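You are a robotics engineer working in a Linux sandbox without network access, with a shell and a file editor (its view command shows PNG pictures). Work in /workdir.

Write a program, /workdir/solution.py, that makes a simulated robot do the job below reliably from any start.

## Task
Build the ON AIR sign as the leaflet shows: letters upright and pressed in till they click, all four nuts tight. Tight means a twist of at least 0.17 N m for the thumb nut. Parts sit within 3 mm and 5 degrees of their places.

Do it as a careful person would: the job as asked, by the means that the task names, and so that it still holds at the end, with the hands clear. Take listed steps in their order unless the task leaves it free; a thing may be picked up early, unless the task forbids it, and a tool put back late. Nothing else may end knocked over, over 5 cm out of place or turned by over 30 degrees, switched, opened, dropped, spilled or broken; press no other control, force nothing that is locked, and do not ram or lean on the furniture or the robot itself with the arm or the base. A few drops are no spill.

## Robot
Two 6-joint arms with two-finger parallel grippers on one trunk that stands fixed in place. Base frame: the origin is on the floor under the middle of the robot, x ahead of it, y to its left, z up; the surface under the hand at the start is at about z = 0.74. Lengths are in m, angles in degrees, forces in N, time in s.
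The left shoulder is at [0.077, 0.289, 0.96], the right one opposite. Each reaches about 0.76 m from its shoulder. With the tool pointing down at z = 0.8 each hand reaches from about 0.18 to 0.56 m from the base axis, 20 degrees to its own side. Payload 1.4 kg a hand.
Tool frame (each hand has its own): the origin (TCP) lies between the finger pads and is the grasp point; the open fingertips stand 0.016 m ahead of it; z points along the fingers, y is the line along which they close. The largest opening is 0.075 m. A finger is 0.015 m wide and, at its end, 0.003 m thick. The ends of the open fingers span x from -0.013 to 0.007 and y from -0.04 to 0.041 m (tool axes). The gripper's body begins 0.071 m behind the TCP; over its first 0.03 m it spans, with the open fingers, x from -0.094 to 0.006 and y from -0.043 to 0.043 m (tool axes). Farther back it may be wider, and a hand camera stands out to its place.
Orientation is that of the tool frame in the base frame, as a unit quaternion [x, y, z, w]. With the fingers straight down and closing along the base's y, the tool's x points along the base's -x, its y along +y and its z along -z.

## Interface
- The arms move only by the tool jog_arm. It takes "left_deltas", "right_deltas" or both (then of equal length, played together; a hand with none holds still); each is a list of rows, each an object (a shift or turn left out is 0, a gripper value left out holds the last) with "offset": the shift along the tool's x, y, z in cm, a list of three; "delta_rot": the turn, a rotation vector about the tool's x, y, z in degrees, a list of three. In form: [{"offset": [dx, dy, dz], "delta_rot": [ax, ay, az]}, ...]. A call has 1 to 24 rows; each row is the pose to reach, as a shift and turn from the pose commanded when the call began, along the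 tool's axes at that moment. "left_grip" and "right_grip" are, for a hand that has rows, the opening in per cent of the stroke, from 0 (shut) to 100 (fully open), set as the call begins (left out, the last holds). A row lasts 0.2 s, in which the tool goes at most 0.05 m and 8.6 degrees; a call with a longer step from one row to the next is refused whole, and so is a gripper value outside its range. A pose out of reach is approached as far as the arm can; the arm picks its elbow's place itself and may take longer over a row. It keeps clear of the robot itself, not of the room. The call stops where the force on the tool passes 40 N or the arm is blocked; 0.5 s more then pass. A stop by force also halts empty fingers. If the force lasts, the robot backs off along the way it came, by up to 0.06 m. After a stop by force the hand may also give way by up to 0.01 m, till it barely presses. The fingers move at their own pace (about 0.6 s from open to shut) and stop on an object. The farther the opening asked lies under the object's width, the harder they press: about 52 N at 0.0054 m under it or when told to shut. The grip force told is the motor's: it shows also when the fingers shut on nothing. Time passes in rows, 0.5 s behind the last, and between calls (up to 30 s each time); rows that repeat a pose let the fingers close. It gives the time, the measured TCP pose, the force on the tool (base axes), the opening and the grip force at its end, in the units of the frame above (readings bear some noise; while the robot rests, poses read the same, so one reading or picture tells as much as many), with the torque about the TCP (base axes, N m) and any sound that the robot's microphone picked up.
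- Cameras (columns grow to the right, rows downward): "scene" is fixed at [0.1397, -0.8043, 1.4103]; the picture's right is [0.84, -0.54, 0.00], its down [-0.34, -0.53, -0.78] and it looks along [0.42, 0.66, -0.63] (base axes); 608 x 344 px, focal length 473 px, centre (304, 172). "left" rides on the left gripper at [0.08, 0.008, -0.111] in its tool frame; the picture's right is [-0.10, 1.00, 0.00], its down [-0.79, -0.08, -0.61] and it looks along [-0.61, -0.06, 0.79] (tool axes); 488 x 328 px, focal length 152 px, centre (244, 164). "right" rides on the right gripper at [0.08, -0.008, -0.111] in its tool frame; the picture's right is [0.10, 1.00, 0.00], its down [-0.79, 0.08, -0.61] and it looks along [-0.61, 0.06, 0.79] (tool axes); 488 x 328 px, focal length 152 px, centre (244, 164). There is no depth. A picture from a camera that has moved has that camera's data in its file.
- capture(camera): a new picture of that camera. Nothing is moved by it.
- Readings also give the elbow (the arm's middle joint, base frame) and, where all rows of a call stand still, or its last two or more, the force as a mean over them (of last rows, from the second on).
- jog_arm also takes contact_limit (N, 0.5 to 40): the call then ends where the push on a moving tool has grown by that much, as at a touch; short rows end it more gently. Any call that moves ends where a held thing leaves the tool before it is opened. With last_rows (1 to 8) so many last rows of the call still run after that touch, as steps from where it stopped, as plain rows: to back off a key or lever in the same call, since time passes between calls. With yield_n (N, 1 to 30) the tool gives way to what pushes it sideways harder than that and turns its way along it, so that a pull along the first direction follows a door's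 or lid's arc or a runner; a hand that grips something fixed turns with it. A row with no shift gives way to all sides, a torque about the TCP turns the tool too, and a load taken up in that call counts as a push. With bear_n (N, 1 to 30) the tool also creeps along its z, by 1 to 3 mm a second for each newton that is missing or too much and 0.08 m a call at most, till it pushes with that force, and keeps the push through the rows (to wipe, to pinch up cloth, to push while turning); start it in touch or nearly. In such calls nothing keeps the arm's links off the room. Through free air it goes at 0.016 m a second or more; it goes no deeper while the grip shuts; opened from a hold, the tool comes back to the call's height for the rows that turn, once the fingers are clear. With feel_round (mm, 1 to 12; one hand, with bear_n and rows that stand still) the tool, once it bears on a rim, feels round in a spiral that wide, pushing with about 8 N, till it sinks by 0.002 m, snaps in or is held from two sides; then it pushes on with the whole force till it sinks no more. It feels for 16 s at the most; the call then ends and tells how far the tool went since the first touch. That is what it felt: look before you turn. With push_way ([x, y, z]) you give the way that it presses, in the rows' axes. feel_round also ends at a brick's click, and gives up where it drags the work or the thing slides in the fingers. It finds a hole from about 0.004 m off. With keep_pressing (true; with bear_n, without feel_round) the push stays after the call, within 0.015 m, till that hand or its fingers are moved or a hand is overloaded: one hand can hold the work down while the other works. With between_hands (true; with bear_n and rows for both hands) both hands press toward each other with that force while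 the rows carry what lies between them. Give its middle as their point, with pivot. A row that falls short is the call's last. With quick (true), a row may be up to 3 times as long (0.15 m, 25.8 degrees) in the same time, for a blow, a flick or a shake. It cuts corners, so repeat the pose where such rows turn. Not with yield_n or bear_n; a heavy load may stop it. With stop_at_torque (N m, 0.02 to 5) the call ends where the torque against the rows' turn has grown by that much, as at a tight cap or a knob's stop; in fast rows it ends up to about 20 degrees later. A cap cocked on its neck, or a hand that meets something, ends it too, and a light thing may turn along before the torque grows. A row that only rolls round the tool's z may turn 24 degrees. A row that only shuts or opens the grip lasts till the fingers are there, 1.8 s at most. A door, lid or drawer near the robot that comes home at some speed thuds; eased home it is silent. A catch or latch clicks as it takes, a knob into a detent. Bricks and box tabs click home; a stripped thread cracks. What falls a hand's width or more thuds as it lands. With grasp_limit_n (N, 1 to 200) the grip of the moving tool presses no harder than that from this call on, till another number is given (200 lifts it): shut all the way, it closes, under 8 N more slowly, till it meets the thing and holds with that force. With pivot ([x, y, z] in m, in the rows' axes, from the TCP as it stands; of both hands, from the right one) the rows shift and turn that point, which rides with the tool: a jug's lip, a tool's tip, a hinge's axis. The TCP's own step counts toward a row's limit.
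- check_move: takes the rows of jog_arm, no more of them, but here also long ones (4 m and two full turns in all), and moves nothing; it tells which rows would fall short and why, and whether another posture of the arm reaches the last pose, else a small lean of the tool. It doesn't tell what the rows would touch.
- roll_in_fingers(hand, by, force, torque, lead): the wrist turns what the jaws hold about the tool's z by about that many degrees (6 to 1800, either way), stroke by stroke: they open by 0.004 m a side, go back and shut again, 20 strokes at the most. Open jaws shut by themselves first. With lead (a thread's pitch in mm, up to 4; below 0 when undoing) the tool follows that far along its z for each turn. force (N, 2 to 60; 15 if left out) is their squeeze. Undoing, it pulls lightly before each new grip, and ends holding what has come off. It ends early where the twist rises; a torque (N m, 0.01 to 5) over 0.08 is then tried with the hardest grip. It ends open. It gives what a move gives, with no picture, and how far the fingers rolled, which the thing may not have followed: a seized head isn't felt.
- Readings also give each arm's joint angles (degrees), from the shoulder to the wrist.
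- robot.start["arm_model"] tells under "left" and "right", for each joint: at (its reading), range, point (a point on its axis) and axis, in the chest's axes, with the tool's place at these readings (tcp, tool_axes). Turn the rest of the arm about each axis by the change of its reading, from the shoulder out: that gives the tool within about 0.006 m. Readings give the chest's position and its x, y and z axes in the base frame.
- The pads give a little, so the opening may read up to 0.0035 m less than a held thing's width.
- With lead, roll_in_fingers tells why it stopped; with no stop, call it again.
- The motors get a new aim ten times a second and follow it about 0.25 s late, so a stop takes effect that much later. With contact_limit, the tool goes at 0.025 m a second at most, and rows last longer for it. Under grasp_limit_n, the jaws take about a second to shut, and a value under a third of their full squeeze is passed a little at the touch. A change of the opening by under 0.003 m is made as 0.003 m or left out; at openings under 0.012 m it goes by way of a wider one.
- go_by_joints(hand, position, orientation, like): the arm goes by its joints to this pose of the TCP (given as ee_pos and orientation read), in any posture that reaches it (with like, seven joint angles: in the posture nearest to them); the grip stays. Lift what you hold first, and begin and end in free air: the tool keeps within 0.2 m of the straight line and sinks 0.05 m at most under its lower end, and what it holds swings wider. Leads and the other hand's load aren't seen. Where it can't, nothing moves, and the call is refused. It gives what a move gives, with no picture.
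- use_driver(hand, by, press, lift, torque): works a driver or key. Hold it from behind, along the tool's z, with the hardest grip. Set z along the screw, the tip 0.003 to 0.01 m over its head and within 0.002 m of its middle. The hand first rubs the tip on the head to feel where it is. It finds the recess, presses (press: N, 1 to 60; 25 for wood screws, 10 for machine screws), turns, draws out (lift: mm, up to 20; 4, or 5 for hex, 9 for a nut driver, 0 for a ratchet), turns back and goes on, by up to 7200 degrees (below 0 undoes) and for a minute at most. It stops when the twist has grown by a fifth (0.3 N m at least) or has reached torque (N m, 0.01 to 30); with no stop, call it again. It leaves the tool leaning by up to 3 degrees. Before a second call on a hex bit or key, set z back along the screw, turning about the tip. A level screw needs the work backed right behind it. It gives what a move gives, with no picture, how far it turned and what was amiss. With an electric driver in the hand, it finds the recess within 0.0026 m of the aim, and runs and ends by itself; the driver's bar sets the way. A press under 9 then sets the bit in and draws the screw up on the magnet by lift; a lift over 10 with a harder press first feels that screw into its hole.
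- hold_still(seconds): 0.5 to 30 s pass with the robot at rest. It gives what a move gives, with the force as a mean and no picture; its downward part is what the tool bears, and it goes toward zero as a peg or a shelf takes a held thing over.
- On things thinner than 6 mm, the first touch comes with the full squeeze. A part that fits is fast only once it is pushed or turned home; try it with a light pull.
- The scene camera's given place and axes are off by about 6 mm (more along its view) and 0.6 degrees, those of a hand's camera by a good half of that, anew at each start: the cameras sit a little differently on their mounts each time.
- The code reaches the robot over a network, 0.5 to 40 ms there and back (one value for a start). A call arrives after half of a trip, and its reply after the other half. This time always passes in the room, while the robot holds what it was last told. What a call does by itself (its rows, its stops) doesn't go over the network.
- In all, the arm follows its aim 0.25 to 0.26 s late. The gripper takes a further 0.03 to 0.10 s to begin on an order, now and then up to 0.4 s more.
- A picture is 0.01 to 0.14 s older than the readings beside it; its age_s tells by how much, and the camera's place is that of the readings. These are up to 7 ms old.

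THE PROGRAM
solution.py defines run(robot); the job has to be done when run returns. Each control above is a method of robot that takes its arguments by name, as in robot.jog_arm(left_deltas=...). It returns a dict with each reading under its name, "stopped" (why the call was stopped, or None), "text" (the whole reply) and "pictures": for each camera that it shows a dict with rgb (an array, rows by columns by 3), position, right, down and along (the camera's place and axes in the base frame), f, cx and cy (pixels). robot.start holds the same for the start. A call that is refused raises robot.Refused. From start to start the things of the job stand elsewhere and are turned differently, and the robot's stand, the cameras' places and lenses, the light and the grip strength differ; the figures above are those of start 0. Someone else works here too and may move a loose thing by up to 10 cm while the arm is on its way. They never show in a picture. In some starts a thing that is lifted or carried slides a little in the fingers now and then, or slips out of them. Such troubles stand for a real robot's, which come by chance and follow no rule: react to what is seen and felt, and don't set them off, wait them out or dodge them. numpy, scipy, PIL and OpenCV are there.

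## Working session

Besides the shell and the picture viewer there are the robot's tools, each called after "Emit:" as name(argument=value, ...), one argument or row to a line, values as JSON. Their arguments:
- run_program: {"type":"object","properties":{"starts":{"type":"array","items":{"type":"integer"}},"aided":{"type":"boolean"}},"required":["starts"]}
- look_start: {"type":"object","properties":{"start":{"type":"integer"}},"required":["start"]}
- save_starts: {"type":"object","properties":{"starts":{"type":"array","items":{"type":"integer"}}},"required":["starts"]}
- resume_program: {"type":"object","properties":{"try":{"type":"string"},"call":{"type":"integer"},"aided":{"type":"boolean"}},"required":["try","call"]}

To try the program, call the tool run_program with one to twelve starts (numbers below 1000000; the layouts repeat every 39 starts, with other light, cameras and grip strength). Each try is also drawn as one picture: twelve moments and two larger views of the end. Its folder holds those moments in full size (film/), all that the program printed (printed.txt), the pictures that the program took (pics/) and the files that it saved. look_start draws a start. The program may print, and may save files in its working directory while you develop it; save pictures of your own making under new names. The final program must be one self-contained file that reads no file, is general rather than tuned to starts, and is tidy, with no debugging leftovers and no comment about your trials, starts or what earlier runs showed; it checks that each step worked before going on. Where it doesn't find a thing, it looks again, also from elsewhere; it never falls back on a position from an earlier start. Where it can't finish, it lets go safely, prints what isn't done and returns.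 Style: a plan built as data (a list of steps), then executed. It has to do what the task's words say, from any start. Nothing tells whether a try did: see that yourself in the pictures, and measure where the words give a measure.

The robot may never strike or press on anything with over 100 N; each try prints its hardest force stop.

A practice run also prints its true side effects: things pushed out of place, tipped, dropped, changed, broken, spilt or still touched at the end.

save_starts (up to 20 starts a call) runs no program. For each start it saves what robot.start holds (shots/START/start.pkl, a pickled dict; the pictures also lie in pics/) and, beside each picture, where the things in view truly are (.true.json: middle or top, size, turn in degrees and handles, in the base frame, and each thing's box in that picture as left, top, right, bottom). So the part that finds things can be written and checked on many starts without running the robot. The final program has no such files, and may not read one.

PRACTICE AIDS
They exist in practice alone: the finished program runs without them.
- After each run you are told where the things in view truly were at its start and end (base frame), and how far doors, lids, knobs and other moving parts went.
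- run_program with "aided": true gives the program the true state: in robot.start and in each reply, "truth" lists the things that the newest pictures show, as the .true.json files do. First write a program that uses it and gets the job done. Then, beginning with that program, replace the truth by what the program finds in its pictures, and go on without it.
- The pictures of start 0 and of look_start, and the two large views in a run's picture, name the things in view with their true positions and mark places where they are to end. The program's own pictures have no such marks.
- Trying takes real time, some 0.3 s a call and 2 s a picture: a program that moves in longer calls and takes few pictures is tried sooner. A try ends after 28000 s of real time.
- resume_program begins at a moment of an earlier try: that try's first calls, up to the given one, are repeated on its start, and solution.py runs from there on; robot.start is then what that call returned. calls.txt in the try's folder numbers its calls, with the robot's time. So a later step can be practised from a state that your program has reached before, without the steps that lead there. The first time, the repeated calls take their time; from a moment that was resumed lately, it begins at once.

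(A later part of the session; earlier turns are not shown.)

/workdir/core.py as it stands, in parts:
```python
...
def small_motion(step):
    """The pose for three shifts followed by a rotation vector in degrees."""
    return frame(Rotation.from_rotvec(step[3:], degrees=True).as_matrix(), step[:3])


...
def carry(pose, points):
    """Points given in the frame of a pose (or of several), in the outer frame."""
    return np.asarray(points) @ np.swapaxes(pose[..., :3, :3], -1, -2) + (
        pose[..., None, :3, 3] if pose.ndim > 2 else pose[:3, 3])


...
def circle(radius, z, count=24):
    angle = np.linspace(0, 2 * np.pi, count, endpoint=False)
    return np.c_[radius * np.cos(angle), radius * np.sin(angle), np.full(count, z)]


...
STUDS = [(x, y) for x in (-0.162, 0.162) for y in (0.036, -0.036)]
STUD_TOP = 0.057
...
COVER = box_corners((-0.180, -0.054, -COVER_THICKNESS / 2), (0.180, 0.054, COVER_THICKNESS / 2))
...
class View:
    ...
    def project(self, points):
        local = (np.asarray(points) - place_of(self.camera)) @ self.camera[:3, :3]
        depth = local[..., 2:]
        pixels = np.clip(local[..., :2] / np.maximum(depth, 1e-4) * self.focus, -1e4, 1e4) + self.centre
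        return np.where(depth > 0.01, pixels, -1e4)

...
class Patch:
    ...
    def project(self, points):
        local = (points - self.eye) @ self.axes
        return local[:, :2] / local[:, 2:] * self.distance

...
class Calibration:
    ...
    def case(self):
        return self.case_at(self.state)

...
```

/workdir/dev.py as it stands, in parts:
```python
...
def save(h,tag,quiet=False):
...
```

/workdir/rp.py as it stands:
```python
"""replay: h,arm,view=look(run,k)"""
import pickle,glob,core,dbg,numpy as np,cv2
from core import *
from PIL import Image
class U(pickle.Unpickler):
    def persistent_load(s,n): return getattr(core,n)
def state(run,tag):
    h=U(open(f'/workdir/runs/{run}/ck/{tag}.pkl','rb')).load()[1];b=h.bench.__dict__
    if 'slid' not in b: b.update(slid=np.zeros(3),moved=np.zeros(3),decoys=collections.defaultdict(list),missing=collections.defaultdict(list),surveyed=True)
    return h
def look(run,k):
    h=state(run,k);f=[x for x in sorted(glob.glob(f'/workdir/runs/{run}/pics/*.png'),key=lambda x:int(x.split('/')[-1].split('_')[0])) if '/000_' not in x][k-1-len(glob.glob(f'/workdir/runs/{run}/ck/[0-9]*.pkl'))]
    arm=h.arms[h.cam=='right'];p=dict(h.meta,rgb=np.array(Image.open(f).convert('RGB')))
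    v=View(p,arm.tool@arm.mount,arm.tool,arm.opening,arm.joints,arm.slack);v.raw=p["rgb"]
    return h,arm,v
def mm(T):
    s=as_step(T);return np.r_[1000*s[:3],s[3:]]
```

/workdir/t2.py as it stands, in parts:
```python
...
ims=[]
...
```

Emit:
run_program(
  starts=[102,103,104,105,106,107,108,117,118,127,130,134],
)

```text
start 102: the program ran to its end; ended at 2616 s after 1354 calls; force stops 0; side effects: none; picture: runs/079_start102/film.png
truly, at the start (base frame, m): sign case middle [0.318, 0.069, 0.768], turned 73.0 degrees; spacer sleeve middle [0.441, -0.266, 0.75], turned -24.0 degrees; spacer sleeve middle [0.274, -0.433, 0.75], turned 8.0 degrees; spacer sleeve middle [0.367, -0.161, 0.75], turned 85.0 degrees; spacer sleeve middle [0.291, -0.254, 0.75], turned 25.0 degrees; clear cover middle [0.478, 0.006, 0.802], turned -90.0 degrees; red letter tile middle [0.317, 0.34, 0.749], turned 53.0 degrees; orange letter tile middle [0.562, 0.178, 0.749], turned 122.0 degrees; yellow letter tile middle [0.601, 0.279, 0.749], turned 160.0 degrees; green letter tile middle [0.396, 0.331, 0.749], turned 15.0 degrees; blue letter tile middle [0.204, 0.309, 0.749], turned -115.0 degrees; thumb nut middle [0.422, -0.445, 0.747], turned -17.0 degrees; thumb nut middle [0.538, -0.15, 0.747], turned 164.0 degrees; thumb nut middle [0.531, -0.259, 0.747], turned -69.0 degrees; thumb nut middle [0.533, -0.196, 0.747], turned 1.0 degrees; cover stand middle [0.478, 0.006, 0.752], turned -90.0 degrees
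truly, at the end (base frame, m): sign case middle [0.316, 0.07, 0.768], turned 73.0 degrees; spacer sleeve middle [0.235, -0.075, 0.771], turned 31.0 degrees; spacer sleeve middle [0.397, 0.215, 0.771], turned -73.0 degrees; spacer sleeve middle [0.328, 0.235, 0.771], turned 9.0 degrees; spacer sleeve middle [0.304, -0.095, 0.771], turned 66.0 degrees; clear cover middle [0.422, 0.023, 0.783], turned -123.0 degrees; red letter tile middle [0.283, -0.041, 0.766], turned 74.0 degrees; orange letter tile middle [0.298, 0.009, 0.766], turned 73.0 degrees; yellow letter tile middle [0.319, 0.082, 0.766], turned 73.0 degrees; green letter tile middle [0.334, 0.131, 0.766], turned -106.0 degrees; blue letter tile middle [0.349, 0.181, 0.766], turned 73.0 degrees; thumb nut middle [0.235, -0.075, 0.793], turned 72.0 degrees; thumb nut middle [0.328, 0.236, 0.793], turned -84.0 degrees; thumb nut middle [0.304, -0.095, 0.793], turned -14.0 degrees; thumb nut middle [0.397, 0.215, 0.793], turned 164.0 degrees
Setback (press in the letter R): the arm was stopped on its way: stopped in row 14 (left hand): the held thing left the tool; the commanded pose is now the measured one
Setback (put a sleeve on stud 4): the arm was stopped on its way: stopped in row 11 (right hand): the held thing left the tool; the commanded pose is now the measured one
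Setback (lay the cover over the studs): the cover is not seen where it should be
Setback (lay the cover over the studs): the cover is not seen where it should be
Setback (lay the cover over the studs): the cover's edge cannot be reached
Setback (lay the cover over the studs): the cover's edge cannot be reached
Setback (lay the cover over the studs): the cover is not seen where it should be
Setback (lay the cover over the studs): the cover is not seen where it should be
Setback (lay the cover over the studs): the cover is not seen where it should be
Setback (lay the cover over the studs): the cover's edge cannot be reached
Setback (lay the cover over the studs): the cover's edge cannot be reached
The sign is built.

start 103: the program ran to its end; ended at 2300 s after 1151 calls; force stops 0; side effects: none; picture: runs/079_start103/film.png
truly, at the start (base frame, m): sign case middle [0.456, -0.107, 0.768], turned 92.0 degrees; spacer sleeve middle [0.357, -0.139, 0.75], turned -7.0 degrees; spacer sleeve middle [0.613, -0.438, 0.75], turned -97.0 degrees; spacer sleeve middle [0.362, -0.445, 0.75], turned 135.0 degrees; spacer sleeve middle [0.701, -0.292, 0.75], turned -170.0 degrees; clear cover middle [0.6, -0.074, 0.802], turned -88.0 degrees; red letter tile middle [0.544, 0.291, 0.749], turned 133.0 degrees; orange letter tile middle [0.49, 0.207, 0.749], turned 2.0 degrees; yellow letter tile middle [0.71, -0.033, 0.749], turned -30.0 degrees; green letter tile middle [0.343, 0.024, 0.749], turned -48.0 degrees; blue letter tile middle [0.375, 0.144, 0.749], turned -111.0 degrees; thumb nut middle [0.559, -0.462, 0.747], turned -110.0 degrees; thumb nut middle [0.404, -0.4, 0.747], turned 125.0 degrees; thumb nut middle [0.67, 0.1, 0.747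], turned 154.0 degrees; thumb nut middle [0.569, -0.395, 0.747], turned -92.0 degrees
truly, at the end (base frame, m): sign case middle [0.457, -0.106, 0.768], turned 92.0 degrees; spacer sleeve middle [0.415, 0.055, 0.771], turned -49.0 degrees; spacer sleeve middle [0.425, -0.269, 0.771], turned 165.0 degrees; spacer sleeve middle [0.489, 0.057, 0.771], turned 176.0 degrees; clear cover middle [0.458, -0.105, 0.783], turned -89.0 degrees; red letter tile middle [0.46, -0.222, 0.766], turned 92.0 degrees; orange letter tile middle [0.458, -0.17, 0.766], turned 92.0 degrees; yellow letter tile middle [0.456, -0.094, 0.766], turned 92.0 degrees; green letter tile middle [0.455, -0.042, 0.766], turned -88.0 degrees; blue letter tile middle [0.453, 0.01, 0.766], turned 91.0 degrees; thumb nut middle [0.416, 0.055, 0.793], turned -49.0 degrees; thumb nut middle [0.425, -0.269, 0.793], turned 125.0 degrees; thumb nut middle [0.488, 0.057, 0.793], turned 13.0 degrees; thumb nut middle [0.497, -0.267, 0.793], turned -3.0 degrees
Setback (press in the letter A): the arm does not come to its place
Setback (lay the cover over the studs): the cover is not where it was
The sign is built.

start 104: the program ran to its end; ended at 2128 s after 1137 calls; force stops 0; side effects: none; picture: runs/079_start104/film.png
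truly, at the start (base frame, m): sign case middle [0.505, -0.1, 0.768], turned -90.0 degrees; spacer sleeve middle [0.436, -0.401, 0.75], turned -107.0 degrees; spacer sleeve middle [0.447, -0.483, 0.75], turned 101.0 degrees; spacer sleeve middle [0.479, -0.419, 0.75], turned -76.0 degrees; spacer sleeve middle [0.672, -0.387, 0.75], turned -26.0 degrees; clear cover middle [0.639, -0.072, 0.802], turned -71.0 degrees; red letter tile middle [0.422, 0.285, 0.749], turned 130.0 degrees; orange letter tile middle [0.381, 0.021, 0.749], turned 108.0 degrees; yellow letter tile middle [0.616, 0.301, 0.749], turned 10.0 degrees; green letter tile middle [0.412, 0.197, 0.749], turned -71.0 degrees; blue letter tile middle [0.57, 0.16, 0.749], turned -177.0 degrees; thumb nut middle [0.397, -0.143, 0.747], turned -54.0 degrees; thumb nut middle [0.624, -0.406, 0.747], turned 100.0 degrees; thumb nut middle [0.638, -0.292, 0.747], turned 104.0 degrees; thumb nut middle [0.385, -0.276, 0.747], turned -13.0 degrees
truly, at the end (base frame, m): sign case middle [0.504, -0.1, 0.768], turned -91.0 degrees; spacer sleeve middle [0.47, 0.063, 0.771], turned 117.0 degrees; spacer sleeve middle [0.543, 0.062, 0.771], turned -67.0 degrees; clear cover middle [0.504, -0.099, 0.783], turned -90.0 degrees; red letter tile middle [0.505, 0.016, 0.766], turned 89.0 degrees; orange letter tile middle [0.505, -0.036, 0.766], turned 89.0 degrees; yellow letter tile middle [0.504, -0.112, 0.766], turned -91.0 degrees; green letter tile middle [0.503, -0.164, 0.766], turned -91.0 degrees; blue letter tile middle [0.502, -0.216, 0.766], turned -91.0 degrees; thumb nut middle [0.542, 0.062, 0.793], turned -58.0 degrees; thumb nut middle [0.466, -0.261, 0.793], turned 99.0 degrees; thumb nut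 middle [0.538, -0.262, 0.793], turned 161.0 degrees; thumb nut middle [0.47, 0.063, 0.793], turned -45.0 degrees
The sign is built.

start 105: the program ran to its end; ended at 1937 s after 981 calls; force stops 0; side effects: none; picture: runs/079_start105/film.png
truly, at the start (base frame, m): sign case middle [0.367, -0.071, 0.768], turned -90.0 degrees; spacer sleeve middle [0.515, -0.233, 0.75], turned 10.0 degrees; spacer sleeve middle [0.304, -0.287, 0.75], turned -121.0 degrees; spacer sleeve middle [0.4, -0.428, 0.75], turned 0.0 degrees; spacer sleeve middle [0.268, -0.34, 0.75], turned 142.0 degrees; clear cover middle [0.499, -0.012, 0.802], turned -88.0 degrees; red letter tile middle [0.378, 0.413, 0.749], turned 106.0 degrees; orange letter tile middle [0.578, 0.12, 0.749], turned -12.0 degrees; yellow letter tile middle [0.403, 0.277, 0.749], turned 89.0 degrees; green letter tile middle [0.24, 0.181, 0.749], turned -24.0 degrees; blue letter tile middle [0.314, 0.315, 0.749], turned -2.0 degrees; thumb nut middle [0.246, -0.238, 0.747], turned -124.0 degrees; thumb nut middle [0.345, -0.369, 0.747], turned 157.0 degrees; thumb nut middle [0.504, -0.486, 0.747], turned -121.0 degrees; thumb nut middle [0.4, -0.348, 0.747], turned 10.0 degrees; cover stand middle [0.499, -0.012, 0.752], turned -88.0 degrees
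truly, at the end (base frame, m): sign case middle [0.369, -0.071, 0.768], turned -91.0 degrees; spacer sleeve middle [0.329, -0.232, 0.771], turned 53.0 degrees; spacer sleeve middle [0.335, 0.092, 0.771], turned -120.0 degrees; spacer sleeve middle [0.407, 0.091, 0.771], turned 84.0 degrees; spacer sleeve middle [0.402, -0.233, 0.771], turned -159.0 degrees; clear cover middle [0.369, -0.07, 0.783], turned -91.0 degrees; red letter tile middle [0.37, 0.045, 0.766], turned 89.0 degrees; orange letter tile middle [0.369, -0.007, 0.766], turned -91.0 degrees; yellow letter tile middle [0.368, -0.083, 0.766], turned -91.0 degrees; green letter tile middle [0.368, -0.135, 0.766], turned 89.0 degrees; blue letter tile middle [0.367, -0.187, 0.766], turned -91.0 degrees; thumb nut middle [0.402, -0.233, 0.793], turned 173.0 degrees; thumb nut middle [0.407, 0.091, 0.793], turned 91.0 degrees; thumb nut middle [0.33, -0.232, 0.793], turned -28.0 degrees; thumb nut middle [0.335, 0.092, 0.793], turned -11.0 degrees
The sign is built.

start 106: the program ran to its end; ended at 2158 s after 1111 calls; force stops 0; side effects: none; picture: runs/079_start106/film.png
truly, at the start (base frame, m): sign case middle [0.397, -0.146, 0.768], turned -94.0 degrees; spacer sleeve middle [0.573, -0.193, 0.75], turned 96.0 degrees; spacer sleeve middle [0.569, -0.521, 0.75], turned 85.0 degrees; spacer sleeve middle [0.299, -0.196, 0.75], turned -26.0 degrees; spacer sleeve middle [0.453, -0.402, 0.75], turned 69.0 degrees; clear cover middle [0.531, -0.041, 0.802], turned -89.0 degrees; red letter tile middle [0.249, 0.222, 0.749], turned -89.0 degrees; orange letter tile middle [0.254, -0.107, 0.749], turned -7.0 degrees; yellow letter tile middle [0.278, 0.03, 0.749],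 turned -99.0 degrees; green letter tile middle [0.431, 0.118, 0.749], turned -56.0 degrees; blue letter tile middle [0.257, 0.112, 0.749], turned 27.0 degrees; thumb nut middle [0.589, -0.265, 0.747], turned -9.0 degrees; thumb nut middle [0.501, -0.306, 0.747], turned -178.0 degrees; thumb nut middle [0.303, -0.396, 0.747], turned -122.0 degrees; thumb nut middle [0.241, -0.395, 0.747], turned 42.0 degrees; cover stand middle [0.531, -0.041, 0.752], turned -89.0 degrees
truly, at the end (base frame, m): sign case middle [0.398, -0.145, 0.768], turned -94.0 degrees; spacer sleeve middle [0.351, -0.304, 0.771], turned -160.0 degrees; spacer sleeve middle [0.423, -0.31, 0.771], turned -158.0 degrees; spacer sleeve middle [0.374, 0.018, 0.771], turned -27.0 degrees; spacer sleeve middle [0.446, 0.014, 0.771], turned -146.0 degrees; clear cover middle [0.399, -0.145, 0.783], turned -94.0 degrees; red letter tile middle [0.407, -0.03, 0.766], turned 86.0 degrees; orange letter tile middle [0.403, -0.081, 0.766], turned 86.0 degrees; yellow letter tile middle [0.397, -0.157, 0.766], turned -94.0 degrees; green letter tile middle [0.394, -0.209, 0.766], turned -95.0 degrees; blue letter tile middle [0.39, -0.261, 0.766], turned -94.0 degrees; thumb nut middle [0.351, -0.304, 0.793], turned 179.0 degrees; thumb nut middle [0.446, 0.014, 0.793], turned 102.0 degrees; thumb nut middle [0.374, 0.019, 0.793], turned -88.0 degrees; thumb nut middle [0.422, -0.309, 0.793], turned 81.0 degrees
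Setback (press in the letter I): the I is not where it was
Setback (lay the cover over the studs): the cover is not where it was
Setback (tighten a nut on stud 4): the arm was stopped on its way: stopped in row 7 (right hand): the held thing left the tool; the commanded pose is now the measured one
The sign is built.

start 107: the program ran to its end; ended at 2132 s after 1099 calls; force stops 0; side effects: none; picture: runs/079_start107/film.png
truly, at the start (base frame, m): sign case middle [0.405, 0.0, 0.768], turned -90.0 degrees; spacer sleeve middle [0.27, -0.078, 0.75], turned -158.0 degrees; spacer sleeve middle [0.379, -0.232, 0.75], turned -77.0 degrees; spacer sleeve middle [0.261, -0.129, 0.75], turned 103.0 degrees; spacer sleeve middle [0.319, -0.218, 0.75], turned 20.0 degrees; clear cover middle [0.535, 0.083, 0.802], turned -91.0 degrees; red letter tile middle [0.299, 0.155, 0.749], turned 35.0 degrees; orange letter tile middle [0.616, 0.109, 0.749], turned -133.0 degrees; yellow letter tile middle [0.254, 0.353, 0.749], turned -103.0 degrees; green letter tile middle [0.254, 0.048, 0.749], turned -76.0 degrees; blue letter tile middle [0.63, 0.313, 0.749], turned 19.0 degrees; thumb nut middle [0.334, -0.287, 0.747], turned 36.0 degrees; thumb nut middle [0.57, -0.229, 0.747], turned 17.0 degrees; thumb nut middle [0.456, -0.393, 0.747], turned -129.0 degrees; thumb nut middle [0.256, -0.187, 0.747], turned 133.0 degrees; cover stand middle [0.535, 0.083, 0.752], turned -91.0 degrees
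truly, at the end (base frame, m): sign case middle [0.405, 0.0, 0.768], turned -90.0 degrees; spacer sleeve middle [0.37, 0.163, 0.771], turned 171.0 degrees; spacer sleeve middle [0.369, -0.161, 0.771], turned -137.0 degrees; spacer sleeve middle [0.441, 0.163, 0.771], turned 55.0 degrees; spacer sleeve middle [0.441, -0.162, 0.771], turned 158.0 degrees; clear cover middle [0.405, -0.001, 0.783], turned -90.0 degrees; red letter tile middle [0.405, 0.116, 0.766], turned 90.0 degrees; orange letter tile middle [0.405, 0.064, 0.766], turned -90.0 degrees; yellow letter tile middle [0.405, -0.012, 0.766], turned -90.0 degrees; green letter tile middle [0.405, -0.064, 0.766], turned -91.0 degrees; blue letter tile middle [0.405, -0.116, 0.766], turned -90.0 degrees; thumb nut middle [0.441, -0.162, 0.793], turned 32.0 degrees; thumb nut middle [0.369, 0.162, 0.793], turned 123.0 degrees; thumb nut middle [0.369, -0.162, 0.793], turned -132.0 degrees; thumb nut middle [0.441, 0.162, 0.793], turned 55.0 degrees; cover stand middle [0.492, 0.077, 0.752], turned -93.0 degrees
Setback (put a sleeve on stud 1): the sleeve is not where it was
Setback (tighten a nut on stud 3): the arm was stopped on its way: stopped in row 6 (right hand): the held thing left the tool; the commanded pose is now the measured one
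The sign is built.

start 108: the program ran to its end; ended at 1133 s after 507 calls; force stops 0; side effects: none; picture: runs/079_start108/film.png
truly, at the start (base frame, m): sign case middle [0.468, 0.024, 0.768], turned -87.0 degrees; spacer sleeve middle [0.478, -0.204, 0.75], turned 38.0 degrees; spacer sleeve middle [0.543, -0.202, 0.75], turned -119.0 degrees; spacer sleeve middle [0.542, -0.287, 0.75], turned -44.0 degrees; spacer sleeve middle [0.347, -0.291, 0.75], turned -81.0 degrees; clear cover middle [0.575, 0.007, 0.802], turned -90.0 degrees; red letter tile middle [0.374, 0.264, 0.749], turned -100.0 degrees; orange letter tile middle [0.325, -0.043, 0.749], turned -64.0 degrees; yellow letter tile middle [0.661, 0.035, 0.749], turned 142.0 degrees; green letter tile middle [0.415, 0.439, 0.749], turned -91.0 degrees; blue letter tile middle [0.728, 0.245, 0.749], turned -124.0 degrees; thumb nut middle [0.296, -0.126, 0.747], turned 148.0 degrees; thumb nut middle [0.298, -0.211, 0.747], turned -54.0 degrees; thumb nut middle [0.587, -0.255, 0.747], turned -103.0 degrees; thumb nut middle [0.625, -0.125, 0.747], turned 11.0 degrees; cover stand middle [0.575, 0.007, 0.752], turned -90.0 degrees
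truly, at the end (base frame, m): sign case middle [0.468, 0.024, 0.768], turned -87.0 degrees; spacer sleeve middle [0.478, -0.204, 0.75], turned 38.0 degrees; spacer sleeve middle [0.543, -0.202, 0.75], turned -119.0 degrees; spacer sleeve middle [0.542, -0.287, 0.75], turned -44.0 degrees; spacer sleeve middle [0.347, -0.291, 0.75], turned -81.0 degrees; clear cover middle [0.578, 0.196, 0.799], turned -90.0 degrees; red letter tile middle [0.462, 0.139, 0.766], turned -87.0 degrees; orange letter tile middle [0.465, 0.088, 0.766], turned -87.0 degrees; yellow letter tile middle [0.649, 0.112, 0.75], turned 139.0 degrees; green letter tile middle [0.415, 0.439, 0.749], turned -91.0 degrees; blue letter tile middle [0.728, 0.245, 0.749], turned -124.0 degrees; thumb nut middle [0.296, -0.126, 0.747], turned 148.0 degrees; thumb nut middle [0.298, -0.211, 0.747], turned -54.0 degrees; thumb nut middle [0.587, -0.255, 0.747], turned -103.0 degrees; thumb nut middle [0.625, -0.125, 0.747], turned 11.0 degrees
Setback (find the case and the parts): the case is not to be seen
Setback (press in the letter A): nothing was felt where something should be
Setback (press in the letter A): nothing was felt where something should be
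Setback (press in the letter A): nothing was felt where something should be
Setback (press in the letter A): no A can be reached
Setback (press in the letter A): no A can be reached
Setback (press in the letter A): no A can be reached
Setback (press in the letter A): no A can be reached
Setback (press in the letter A): no A can be reached
Setback (press in the letter A): no A can be reached
Setback (press in the letter A): no A can be reached
Setback (press in the letter A): no A can be reached
Setback (press in the letter A): no A can be reached
Not done: press in the letter A; press in the letter I; press in the letter R; put a sleeve on stud 1; put a sleeve on stud 2; put a sleeve on stud 3; put a sleeve on stud 4; lay the cover over the studs; tighten a nut on stud 1; tighten a nut on stud 2; tighten a nut on stud 3; tighten a nut on stud 4

start 117: the program ran to its end; ended at 2247 s after 1227 calls; force stops 0; side effects: none; picture: runs/079_start117/film.png
truly, at the start (base frame, m): sign case middle [0.511, -0.101, 0.768], turned -88.0 degrees; spacer sleeve middle [0.364, -0.353, 0.75], turned 102.0 degrees; spacer sleeve middle [0.409, -0.346, 0.75], turned -139.0 degrees; spacer sleeve middle [0.518, -0.337, 0.75], turned -12.0 degrees; spacer sleeve middle [0.35, -0.247, 0.75], turned 31.0 degrees; clear cover middle [0.622, -0.069, 0.802], turned -88.0 degrees; red letter tile middle [0.377, 0.009, 0.749], turned 132.0 degrees; orange letter tile middle [0.377, 0.287, 0.749], turned -61.0 degrees; yellow letter tile middle [0.49, 0.328, 0.749], turned -103.0 degrees; green letter tile middle [0.607, 0.181, 0.749], turned -35.0 degrees; blue letter tile middle [0.397, 0.144, 0.749], turned 21.0 degrees; thumb nut middle [0.5,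 -0.423, 0.747], turned 72.0 degrees; thumb nut middle [0.384, -0.153, 0.747], turned 109.0 degrees; thumb nut middle [0.744, -0.182, 0.747], turned 35.0 degrees; thumb nut middle [0.572, -0.496, 0.747], turned -41.0 degrees; cover stand middle [0.622, -0.069, 0.752], turned -88.0 degrees
truly, at the end (base frame, m): sign case middle [0.51, -0.101, 0.768], turned -89.0 degrees; spacer sleeve middle [0.471, 0.06, 0.771], turned 10.0 degrees; spacer sleeve middle [0.542, 0.062, 0.771], turned 60.0 degrees; clear cover middle [0.511, -0.102, 0.783], turned -89.0 degrees; red letter tile middle [0.507, 0.015, 0.766], turned 91.0 degrees; orange letter tile middle [0.509, -0.037, 0.766], turned -88.0 degrees; yellow letter tile middle [0.51, -0.113, 0.766], turned -88.0 degrees; green letter tile middle [0.512, -0.165, 0.766], turned -89.0 degrees; blue letter tile middle [0.513, -0.217, 0.766], turned -89.0 degrees; thumb nut middle [0.47, 0.06, 0.793], turned 118.0 degrees; thumb nut middle [0.542, 0.061, 0.793], turned 111.0 degrees; thumb nut middle [0.55, -0.263, 0.793], turned -36.0 degrees
Setback (press in the letter R): the R has not clicked
The sign is built.

start 118: the program ran to its end; ended at 2122 s after 1083 calls; force stops 0; side effects: none; picture: runs/079_start118/film.png
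truly, at the start (base frame, m): sign case middle [0.38, 0.078, 0.768], turned 91.0 degrees; spacer sleeve middle [0.544, -0.006, 0.75], turned -109.0 degrees; spacer sleeve middle [0.39, -0.141, 0.75], turned -105.0 degrees; spacer sleeve middle [0.685, -0.145, 0.75], turned -55.0 degrees; spacer sleeve middle [0.239, -0.2, 0.75], turned -16.0 degrees; clear cover middle [0.495, 0.132, 0.802], turned -86.0 degrees; red letter tile middle [0.364, 0.366, 0.749], turned 157.0 degrees; orange letter tile middle [0.475, 0.523, 0.749], turned 161.0 degrees; yellow letter tile middle [0.269, 0.441, 0.749], turned -160.0 degrees; green letter tile middle [0.6, 0.241, 0.749], turned 173.0 degrees; blue letter tile middle [0.58, 0.34, 0.749], turned 37.0 degrees; thumb nut middle [0.55, -0.052, 0.747], turned -68.0 degrees; thumb nut middle [0.296, -0.331, 0.747], turned -96.0 degrees; thumb nut middle [0.496, -0.161, 0.747], turned -159.0 degrees; thumb nut middle [0.389, -0.2, 0.747], turned -60.0 degrees; cover stand middle [0.495, 0.132, 0.752], turned -86.0 degrees
truly, at the end (base frame, m): sign case middle [0.379, 0.079, 0.768], turned 91.0 degrees; spacer sleeve middle [0.411, 0.241, 0.771], turned -120.0 degrees; spacer sleeve middle [0.347, -0.085, 0.771], turned -63.0 degrees; spacer sleeve middle [0.34, 0.239, 0.771], turned 37.0 degrees; spacer sleeve middle [0.419, -0.083, 0.771], turned -13.0 degrees; clear cover middle [0.378, 0.08, 0.783], turned -89.0 degrees; red letter tile middle [0.382, -0.037, 0.766], turned 91.0 degrees; orange letter tile middle [0.381, 0.015, 0.766], turned 92.0 degrees; yellow letter tile middle [0.379, 0.091, 0.766], turned 92.0 degrees; green letter tile middle [0.378, 0.143, 0.766], turned 91.0 degrees; blue letter tile middle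 [0.377, 0.195, 0.766], turned 92.0 degrees; thumb nut middle [0.34, 0.24, 0.793], turned 4.0 degrees; thumb nut middle [0.419, -0.083, 0.793], turned -81.0 degrees; thumb nut middle [0.412, 0.241, 0.793], turned -56.0 degrees; thumb nut middle [0.347, -0.084, 0.793], turned -56.0 degrees; cover stand middle [0.472, 0.14, 0.752], turned -87.0 degrees
Setback (lay the cover over the studs): the cover is not where it was
The sign is built.

start 127: the program ran to its end; ended at 2024 s after 1012 calls; force stops 0; side effects: none; picture: runs/079_start127/film.png
truly, at the start (base frame, m): sign case middle [0.461, 0.003, 0.768], turned -90.0 degrees; spacer sleeve middle [0.27, -0.216, 0.75], turned 38.0 degrees; spacer sleeve middle [0.307, -0.101, 0.75], turned 123.0 degrees; spacer sleeve middle [0.419, -0.367, 0.75], turned -140.0 degrees; spacer sleeve middle [0.329, -0.211, 0.75], turned -134.0 degrees; clear cover middle [0.565, 0.013, 0.802], turned -87.0 degrees; red letter tile middle [0.307, 0.221, 0.749], turned 64.0 degrees; orange letter tile middle [0.298, 0.357, 0.749], turned -18.0 degrees; green letter tile middle [0.323, -0.002, 0.749], turned 140.0 degrees; blue letter tile middle [0.376, 0.449, 0.749], turned 40.0 degrees; thumb nut middle [0.63, -0.114, 0.747], turned -2.0 degrees; thumb nut middle [0.318, -0.266, 0.747], turned 125.0 degrees; thumb nut middle [0.513, -0.425, 0.747], turned -43.0 degrees; thumb nut middle [0.453, -0.268, 0.747], turned 10.0 degrees; cover stand middle [0.565, 0.013, 0.752], turned -87.0 degrees
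truly, at the end (base frame, m): sign case middle [0.461, 0.004, 0.768], turned -90.0 degrees; spacer sleeve middle [0.425, 0.166, 0.771], turned 6.0 degrees; spacer sleeve middle [0.497, 0.166, 0.771], turned -162.0 degrees; spacer sleeve middle [0.425, -0.158, 0.771], turned -110.0 degrees; spacer sleeve middle [0.496, -0.158, 0.771], turned -67.0 degrees; clear cover middle [0.46, 0.003, 0.783], turned -90.0 degrees; red letter tile middle [0.461, 0.12, 0.766], turned -90.0 degrees; orange letter tile middle [0.461, 0.068, 0.766], turned -90.0 degrees; yellow letter tile middle [0.461, -0.008, 0.766], turned -90.0 degrees; green letter tile middle [0.461, -0.06, 0.766], turned -90.0 degrees; blue letter tile middle [0.461, -0.112, 0.766], turned -90.0 degrees; thumb nut middle [0.497, 0.166, 0.793], turned 64.0 degrees; thumb nut middle [0.497, -0.158, 0.793], turned 116.0 degrees; thumb nut middle [0.425, -0.158, 0.793], turned 0.0 degrees; thumb nut middle [0.425, 0.166, 0.793], turned 79.0 degrees
The sign is built.

start 130: the program ran to its end; ended at 2251 s after 1205 calls; force stops 0; side effects: none; picture: runs/079_start130/film.png
truly, at the start (base frame, m): sign case middle [0.521, -0.105, 0.768], turned -90.0 degrees; spacer sleeve middle [0.515, -0.525, 0.75], turned -71.0 degrees; spacer sleeve middle [0.362, -0.525, 0.75], turned -145.0 degrees; spacer sleeve middle [0.373, -0.162, 0.75], turned 170.0 degrees; spacer sleeve middle [0.416, -0.24, 0.75], turned 140.0 degrees; clear cover middle [0.634, -0.113, 0.802], turned -91.0 degrees; red letter tile middle [0.345, 0.118, 0.749], turned 7.0 degrees; orange letter tile middle [0.717, 0.037, 0.749], turned 107.0 degrees; yellow letter tile middle [0.405, -0.035, 0.749],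 turned -7.0 degrees; green letter tile middle [0.43, 0.209, 0.749], turned 60.0 degrees; blue letter tile middle [0.526, 0.214, 0.749], turned -34.0 degrees; thumb nut middle [0.4, -0.337, 0.747], turned 6.0 degrees; thumb nut middle [0.547, -0.413, 0.747], turned -32.0 degrees; thumb nut middle [0.718, -0.06, 0.747], turned 52.0 degrees; thumb nut middle [0.414, -0.395, 0.747], turned -136.0 degrees; cover stand middle [0.634, -0.113, 0.752], turned -91.0 degrees
truly, at the end (base frame, m): sign case middle [0.519, -0.107, 0.768], turned -91.0 degrees; spacer sleeve middle [0.487, 0.057, 0.771], turned 175.0 degrees; spacer sleeve middle [0.559, 0.055, 0.771], turned -157.0 degrees; spacer sleeve middle [0.551, -0.269, 0.771], turned 35.0 degrees; clear cover middle [0.519, -0.107, 0.783], turned -91.0 degrees; red letter tile middle [0.522, 0.009, 0.766], turned 89.0 degrees; orange letter tile middle [0.521, -0.043, 0.766], turned -91.0 degrees; yellow letter tile middle [0.519, -0.119, 0.766], turned -91.0 degrees; green letter tile middle [0.518, -0.171, 0.766], turned 89.0 degrees; blue letter tile middle [0.517, -0.223, 0.766], turned -91.0 degrees; thumb nut middle [0.559, 0.055, 0.793], turned 120.0 degrees; thumb nut middle [0.552, -0.269, 0.793], turned -38.0 degrees; thumb nut middle [0.48, -0.268, 0.793], turned -43.0 degrees; thumb nut middle [0.487, 0.056, 0.793], turned -145.0 degrees
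The sign is built.

start 134: the program ran to its end; ended at 2371 s after 1282 calls; force stops 0; side effects: none; picture: runs/079_start134/film.png
truly, at the start (base frame, m): sign case middle [0.495, 0.094, 0.768], turned -90.0 degrees; spacer sleeve middle [0.392, -0.185, 0.75], turned 152.0 degrees; spacer sleeve middle [0.65, -0.135, 0.75], turned -118.0 degrees; spacer sleeve middle [0.491, -0.365, 0.75], turned -93.0 degrees; spacer sleeve middle [0.574, -0.18, 0.75], turned -125.0 degrees; clear cover middle [0.601, 0.102, 0.802], turned -87.0 degrees; red letter tile middle [0.358, 0.514, 0.749], turned 147.0 degrees; orange letter tile middle [0.566, 0.391, 0.749], turned 77.0 degrees; yellow letter tile middle [0.454, 0.359, 0.749], turned 89.0 degrees; green letter tile middle [0.718, 0.294, 0.749], turned 127.0 degrees; blue letter tile middle [0.363, 0.089, 0.749], turned 75.0 degrees; thumb nut middle [0.346, -0.162, 0.747], turned -146.0 degrees; thumb nut middle [0.358, -0.086, 0.747], turned 175.0 degrees; thumb nut middle [0.715, 0.121, 0.747], turned 95.0 degrees; thumb nut middle [0.496, -0.163, 0.747], turned -146.0 degrees; cover stand middle [0.601, 0.102, 0.752], turned -87.0 degrees
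truly, at the end (base frame, m): sign case middle [0.494, 0.094, 0.768], turned -90.0 degrees; spacer sleeve middle [0.529, 0.256, 0.771], turned -129.0 degrees; spacer sleeve middle [0.529, -0.068, 0.771], turned -149.0 degrees; spacer sleeve middle [0.458, -0.068, 0.771], turned 128.0 degrees; clear cover middle [0.493, 0.093, 0.783], turned -90.0 degrees; red letter tile middle [0.494, 0.21, 0.766], turned 90.0 degrees; orange letter tile middle [0.494, 0.158, 0.766], turned -90.0 degrees; yellow letter tile middle [0.494, 0.082, 0.766], turned -90.0 degrees; green letter tile middle [0.494, 0.03, 0.766], turned -90.0 degrees; blue letter tile middle [0.494, -0.022, 0.766], turned -91.0 degrees; thumb nut middle [0.458, 0.256, 0.793], turned -103.0 degrees; thumb nut middle [0.53, 0.256, 0.793], turned -155.0 degrees; thumb nut middle [0.458, -0.068, 0.793], turned 86.0 degrees; thumb nut middle [0.53, -0.068, 0.793], turned -40.0 degrees
Setback (find the case and the parts): the case is not to be seen
The sign is built.
```

View /workdir/runs/079_start102/film.png

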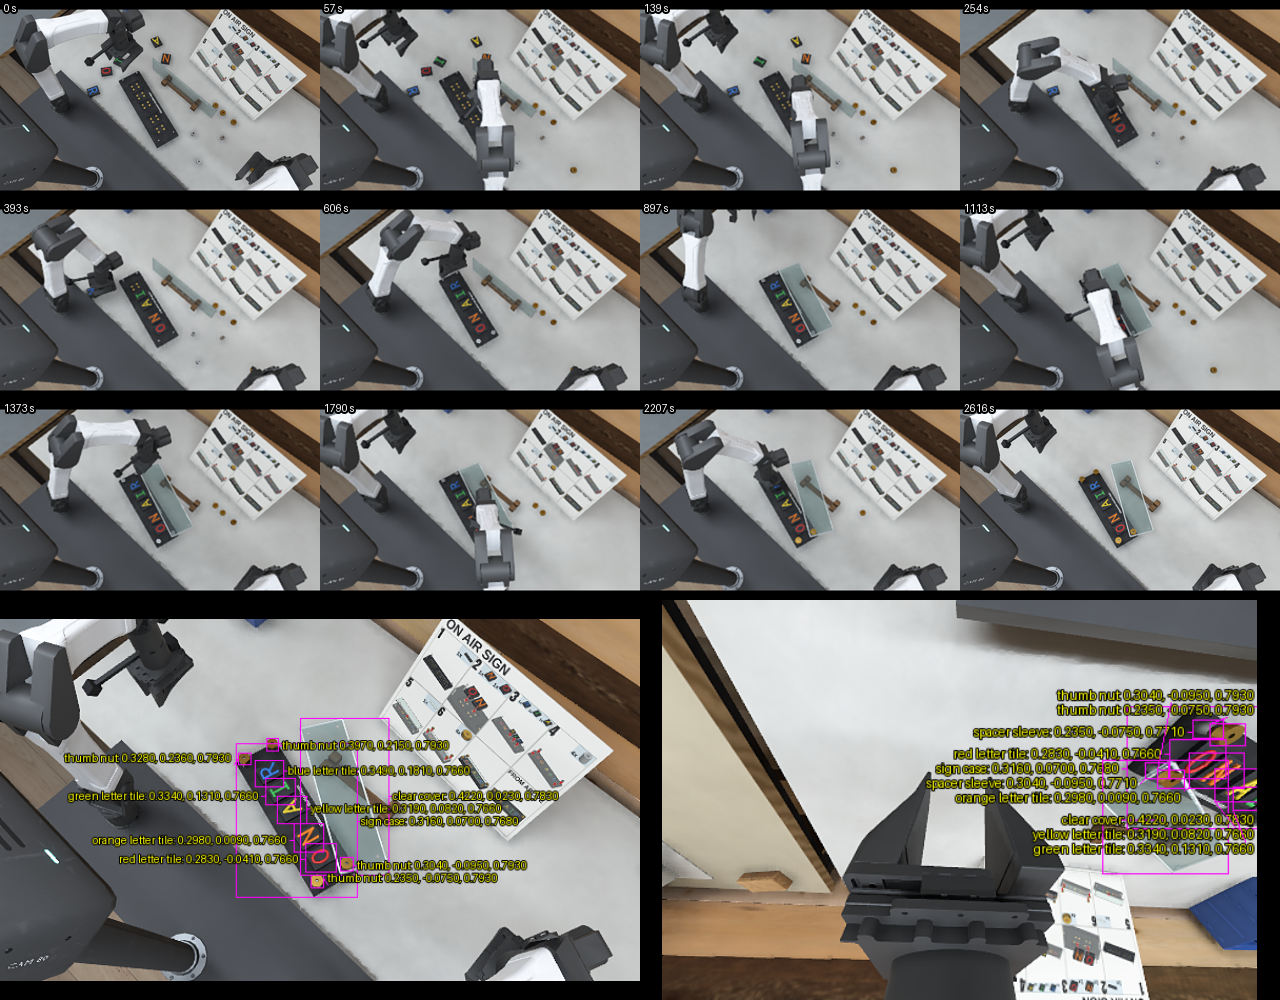

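```bash
cd /workdir; awk '/STEP 10/{f=1} /STEP 11/{f=0} f' runs/079_start102/log.txt | grep -v "^LOOK\|^ALIGHT" | sed 's/TRUE cover.*//' | tr -s ' ' | cut -c1-170 | head -90
```

```text
=====STEP 10 lay the cover over the studs cpu 113 real 1033 sim 832.9
CHECKPOINT s10 513
COVERWAY left [-80. -45.72 0. -87.75 23.51 -23.51] 0
 #514 837.7 jog_ l n=19 [480.5 83.9 885. ] F [-0.1, -0.1, 1.4] w 0.0226 T -0.01 
 #515 838.7 jog_ l n=1 {'grasp_limit_n': 200, 'left_grip': 48.0} [480.4 83.4 884.4] F [0.28, 0.06, 0.32] w 0.0355 T 0.0 
 #516 842.2 jog_ r n=15 [538.2 -98.5 862.1] F [-1.58, -0.5, 0.21] w 0.0355 T 0.01 
 #517 capture 112
 #518 845.8 jog_ r n=15 [ 260.3 -426.2 934.9] F [1.23, -0.22, 0.61] w 0.0355 T -0.01 
 #519 847.8 jog_ l n=7 [479.9 82.6 843.9] F [-0.7, 1.0, 0.2] w 0.0355 T 0.02 
 #520 849.3 jog_ l n=5 {'grasp_limit_n': 200, 'left_grip': 0.0} [479.8 84.1 845. ] F [0.32, 0.01, -0.05] w 0.0046 T -0.01 
 #521 850.8 jog_ l n=5 [474.2 88.3 868.2] F [-0.4, -0.2, -3.1] w 0.0046 T 0.0 
 #522 854.9 jog_ l n=17 [314.1 153.3 845.6] F [0.0, 0.7, -0.7] w 0.0046 T 0.0 
 #523 858.9 jog_ r n=17 [327.2 36.6 902.2] F [-1.8, -2.09, -0.82] w 0.0355 T -0.02 
 #524 capture 113
COVER right [ 2.99 -10.65 90.13 0.54 44.4 -170.72] holes z [31.95 66.98 24.91 59.94] 
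 #525 860.2 jog_ l n=3 [319.7 153.4 860.1] F [-0.4, 0.3, -2.8] w 0.0046 T -0.01 
 #526 861.9 jog_ l n=6 [314.4 152.8 843.4] F [0.24, 0.11, -0.67] w 0.0046 T 0.0 
 #527 capture 114
COVER right [ 0.33 -7.61 90.9 -0.15 42.68 -174.69] holes z [29.94 63.14 30.23 63.43] 
 #528 863.2 jog_ l n=3 [313.7 153.1 850. ] F [0.8, -0.5, -2.6] w 0.0046 T 0.0 
 #529 864.9 jog_ l n=6 [316.3 152.8 834. ] F [0.33, 0.16, -1.04] w 0.0046 T -0.01 
 #530 866.0 jog_ l n=3 [310.7 153.2 850.2] F [0.9, -0.3, -1.6] w 0.0046 T 0.01 
 #531 867.8 jog_ l n=6 [312.8 152.6 834.8] F [-0.51, 0.45, -0.71] w 0.0046 T 0.03 
 #532 871.7 jog_ r n=17 [ 262.3 -424.3 926. ] F [1.13, -0.53, 0.1] w 0.0355 T 0.01 
 #533 872.8 jog_ l n=3 [314.9 153.3 830.2] F [0.7, 0.4, -0.1] w 0.0046 T -0.03 
 #534 873.9 jog_ l n=3 {'left_grip': 37.77777777777778} [315.7 150.4 830.9] F [0.0, 0.5, 0.8] w 0.0286 T -0.01 
 #535 875.1 jog_ l n=3 {'left_grip': 68.88888888888889} [314.4 149.4 824.9] F [-0.5, 0.2, -1.2] w 0.0517 T 0.0 
 #536 876.2 jog_ l n=3 {'left_grip': 100.0} [316.4 151.2 817.7] F [-0.7, -0.8, -2.6] w 0.0747 T -0.01 
 #537 877.3 jog_ l n=3 [319.5 151. 813.3] F [0.0, 0.8, 1.2] w 0.0747 T -0.03 
 #538 878.8 jog_ l n=5 [297.2 156.5 811.8] F [1.0, -0.5, -0.6] w 0.0747 T -0.01 
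 #539 880.8 jog_ l n=7 [297.8 156.8 862.7] F [-0.6, 0.0, -0.9] w 0.0747 T -0.03 
 #540 884.9 jog_ l n=18 [264.9 415.3 925.1] F [-0.87, -0.89, -0.46] w 0.0747 T 0.05 
 #541 888.9 jog_ r n=17 [319.7 45.3 906.1] F [-0.8, -0.6, -0.15] w 0.0355 T 0.01 
 #542 capture 115
SETBACK the cover is not seen where it should be < carry_out fit_cover_on_studs seat_cover see_cover see_cover
CHECKPOINT r542 542
 #543 893.2 jog_ r n=17 [ 263.2 -425.7 930.9] F [1.45, -0.37, 0.2] w 0.0355 T 0.0 
 #544 894.7 jog_ l n=5 [269.6 402. 931.2] F [0.8, 0.72, 0.61] w 0.0747 T 0.02 
 #545 capture 116
 #546 897.4 jog_ l n=10 [456.4 449.5 917.7] F [-0.74, 0.1, -0.33] w 0.0747 T -0.03 
 #547 capture 117
 #548 899.8 jog_ l n=9 [533.3 353. 913.1] F [2.62, 0.26, 0.04] w 0.0747 T -0.02 
 #549 capture 118
 #550 902.2 jog_ l n=9 [505.4 102.1 928.3] F [-3.36, 1.19, -1.32] w 0.0747 T 0.01 
 #551 capture 119
 #552 905.4 jog_ l n=13 [396.3 69.2 922.5] F [0.85, -0.98, 0.18] w 0.0747 T -0.01 
 #553 capture 120
 #554 908.7 jog_ l n=13 [351.6 42.4 929. ] F [2.09, -1.34, 0.3] w 0.0747 T -0.03 
 #555 capture 121
 #556 912.2 jog_ l n=14 [263.7 415.5 932.3] F [1.79, 0.42, 0.61] w 0.0747 T 0.01 
 #557 913.7 jog_ r n=5 [ 267.8 -407.8 928.7] F [1.76, -1.16, 1.06] w 0.0355 T -0.03 
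 #558 capture 122
 #559 916.4 jog_ r n=10 [ 454.7 -457.5 919.7] F [-2.78, 0.73, -0.74] w 0.0355 T 0.0 
 #560 capture 123
 #561 918.8 jog_ r n=9 [ 532.1 -354.8 917.3] F [2.01, 0.14, 0.31] w 0.0355 T 0.0 
 #562 capture 124
 #563 921.4 jog_ r n=10 [505.4 -97.6 929.3] F [-2.65, -1.11, -0.91] w 0.0355 T 0.01 
 #564 capture 125
 #565 925.0 jog_ r n=13 [398.3 -62. 920.6] F [2.24, 1.61, 0.06] w 0.0355 T -0.03 
 #566 capture 126
 #567 928.3 jog_ r n=13 [350.6 -40.2 930. ] F [0.77, 0.2, -0.13] w 0.0355 T 0.01 
 #568 capture 127
 #569 932.0 jog_ r n=15 [ 264.9 -423.5 930.8] F [1.48, -0.67, 0.45] w 0.0355 T -0.05 
SEE_STRAY_RING [] (0.0s)
RECOVERED [('nut', [553, -148], 27), ('nut', [547, -196], 22), ('nut', [437, -444], 12), ('nut', [545, -259], 17)]
 #570 940.1 jog_ l n=12 [320.1 102.8 940.1] F [-0.86, 0.74, -0.59] w 0.0747 T -0.01 
 #571 capture 128
SETBACK the cover is not seen where it should be < carry_out fit_cover_on_studs seat_cover see_cover see_cover
CHECKPOINT r571 571
 #572 943.4 jog_ l n=12 [262.4 415.9 931. ] F [1.04, 0.65, 0.52] w 0.0747 T 0.03 
 #573 945.1 jog_ l n=6 [254.6 463.9 926.9] F [-0.76, -0.81, -0.72] w 0.0747 T -0.01 
 #574 capture 129
 #575 947.4 jog_ l n=8 [437.9 428.6 920.3] F [-0.83, -0.15, -0.17] w 0.0747 T -0.05 
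 #576 capture 130
 #577 949.9 jog_ l n=9 [549. 294.1 919.7] F [1.44, -0.25, 0.3] w 0.0747 T 0.01 
 #578 capture 131
 #579 952.3 jog_ l n=9 [498.2 77.3 926.5] F [-3.24, 1.2, -0.92] w 0.0747 T -0.05 
 #580 capture 132
 #581 955.9 jog_ l n=15 [420.5 72.3 920.2] F [-1.83, 1.91, -0.81] w 0.0747 T 0.0 
 #582 capture 133
 #583 960.2 jog_ l n=18 [321.5 72.6 929.8] F [1.33, -1.21, 0.26] w 0.0747 T -0.01 
 #584 capture 134
 #585 963.5 jog_ l n=13 [265.7 416. 930.7] F [1.61, 0.86, 0.3] w 0.0747 T 0.04 
 #586 965.2 jog_ r n=6 [ 249.7 -472.4 928.9] F [-1.31, 0.98, -0.6] w 0.0355 T 0.01 
 #587 capture 135
 #588 967.5 jog_ r n=8 [ 440.6 -432.6 919.8] F [-1.01, 0.63, -0.34] w 0.0355 T 0.0 
 #589 capture 136
 #590 969.9 jog_ r n=9 [ 546. -298.1 918.3] F [0.44, 0.18, 0.31] w 0.0355 T -0.02 
 #591 capture 137
 #592 972.3 jog_ r n=9 [501.5 -72.3 931.2] F [-2.63, -1.21, -0.96] w 0.0355 T 0.02 
```

```bash
cd /workdir; cat t2.py; cat > u9.py <<'E'
from rp import *
import sys
run=sys.argv[1];ims=[]
import re
log=open(f'runs/{run}/log.txt').read()
for k in map(int,sys.argv[2:]):
    h,arm,v=look(run,k);im=v.raw.copy();b=h.bench
    m=re.search(r'capture %d\nCOVER \w+ \[([^\]]*)\]'%k,log)
    im=cv2.resize(im,None,fx=1.5,fy=1.5,interpolation=cv2.INTER_CUBIC)
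    def poly(p,c): cv2.polylines(im,[((v.project(p)+.5)*1.5).astype(np.int32)],True,c,1)
    if m:
        s=np.array(m.group(1).split(),float);T=b.case@small_motion(np.r_[s[:3]/1e3,s[3:]]);poly(carry(T,COVER[[1,3,7,5]]),(0,255,0))
    for xy in STUDS: cv2.circle(im,tuple(((v.project(carry(b.case,(*xy,STUD_TOP)))+.5)*1.5).astype(int).tolist()),3,(255,0,0))
    ims.append(im)
if len(ims)%2: ims.append(0*im)
Image.fromarray(np.vstack([np.hstack(ims[i:i+2]) for i in range(0,len(ims),2)])).save('v/a.png')
E
python3 u9.py 079_start102 113 114 115 128 2>&1 | tail; grep -n "COVER \|SETBACK" runs/079_start102/log.txt | sed 's/TRUE cover.*//' | tr -s ' ' | cut -c1-150 | tail -32; grep -n "capture" runs/079_start102/log.txt | awk -F: '$1>1000' | head -0
```

```text
import sys
from rp import *
np.set_printoptions(precision=1,suppress=True,linewidth=200)
ims=[]
for k in map(int,sys.argv[2:]):
    h,arm,v=look(sys.argv[1],k);b=h.bench
    im=cv2.resize(v.raw,None,fx=3,fy=3,interpolation=cv2.INTER_CUBIC)
    def draw(pose,corners,col):
        p=v.project(carry(pose,corners))*3+1
        for q in p: cv2.circle(im,tuple(np.int32(q)),3,col,1)
    draw(b.case@b.cover,PANE,(255,0,0));draw(b.case@b.cover,COVER,(0,255,0))
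    c=(v.project(carry(b.case@b.cover,COVER))*3);lo=np.maximum(c.min(0)-40,0).astype(int);hi=(c.max(0)+40).astype(int)
    ims.append(im[lo[1]:hi[1],lo[0]:hi[0]]);print(k,mm(b.cover),v.camera[:3,3])
W=max(i.shape[1] for i in ims)
Image.fromarray(np.vstack([np.pad(i,((0,4),(0,W-i.shape[1]),(0,0))) for i in ims])).save('v/a.png')
403:SETBACK the arm was stopped on its way: stopped in row 14 (left hand): the held thing left the tool; the commanded pose is now the measured one < 
682:SETBACK the arm was stopped on its way: stopped in row 11 (right hand): the held thing left the tool; the commanded pose is now the measured one <
857:COVER right [ 2.99 -10.65 90.13 0.54 44.4 -170.72] holes z [31.95 66.98 24.91 59.94] 
862:COVER right [ 0.33 -7.61 90.9 -0.15 42.68 -174.69] holes z [29.94 63.14 30.23 63.43] 
879:SETBACK the cover is not seen where it should be < carry_out fit_cover_on_studs seat_cover see_cover see_cover
924:SETBACK the cover is not seen where it should be < carry_out fit_cover_on_studs seat_cover see_cover see_cover
969:COVER left [-19.11 6.21 16.04 9.66 -12.38 1.31] holes z [-57.32 -69.14 12.4 0.59] 
970:SETBACK the cover's edge cannot be reached < carry_out fit_cover_on_studs seat_cover nudge_cover cheapest
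1015:COVER left [-13.9 10.86 31.11 0.98 -6.71 1.54] holes z [-31.79 -32.9 6.15 5.03] 
1022:COVER right [-14.5 4.58 2.41 1.79 -11.53 -0.49] holes z [-73.26 -75.56 -8.53 -10.83] 
1026:COVER right [-15.74 4.73 1.07 -0.27 -12.11 -0.56] holes z [-77.48 -77.22 -9.53 -9.27] 
1028:SETBACK the cover's edge cannot be reached < carry_out fit_cover_on_studs seat_cover nudge_cover cheapest
1074:SETBACK the cover is not seen where it should be < carry_out fit_cover_on_studs seat_cover see_cover see_cover
1119:SETBACK the cover is not seen where it should be < carry_out fit_cover_on_studs seat_cover see_cover see_cover
1164:SETBACK the cover is not seen where it should be < carry_out fit_cover_on_studs seat_cover see_cover see_cover
1209:COVER left [-33.34 4.31 5.17 0.11 -10.97 0.32] holes z [-70.05 -70.15 -8.42 -8.51] 
1210:SETBACK the cover's edge cannot be reached < carry_out fit_cover_on_studs seat_cover nudge_cover cheapest
1255:COVER right [-26.67 6.77 15.72 0.41 -11.4 1.81] holes z [-60.63 -60.91 3.45 3.16] 
1256:SETBACK the cover's edge cannot be reached < carry_out fit_cover_on_studs seat_cover nudge_cover cheapest
1301:COVER left [-1.02 3.64 9.92 0.31 -9.97 0.21] holes z [-62.4 -62.76 -6.32 -6.68] 
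```

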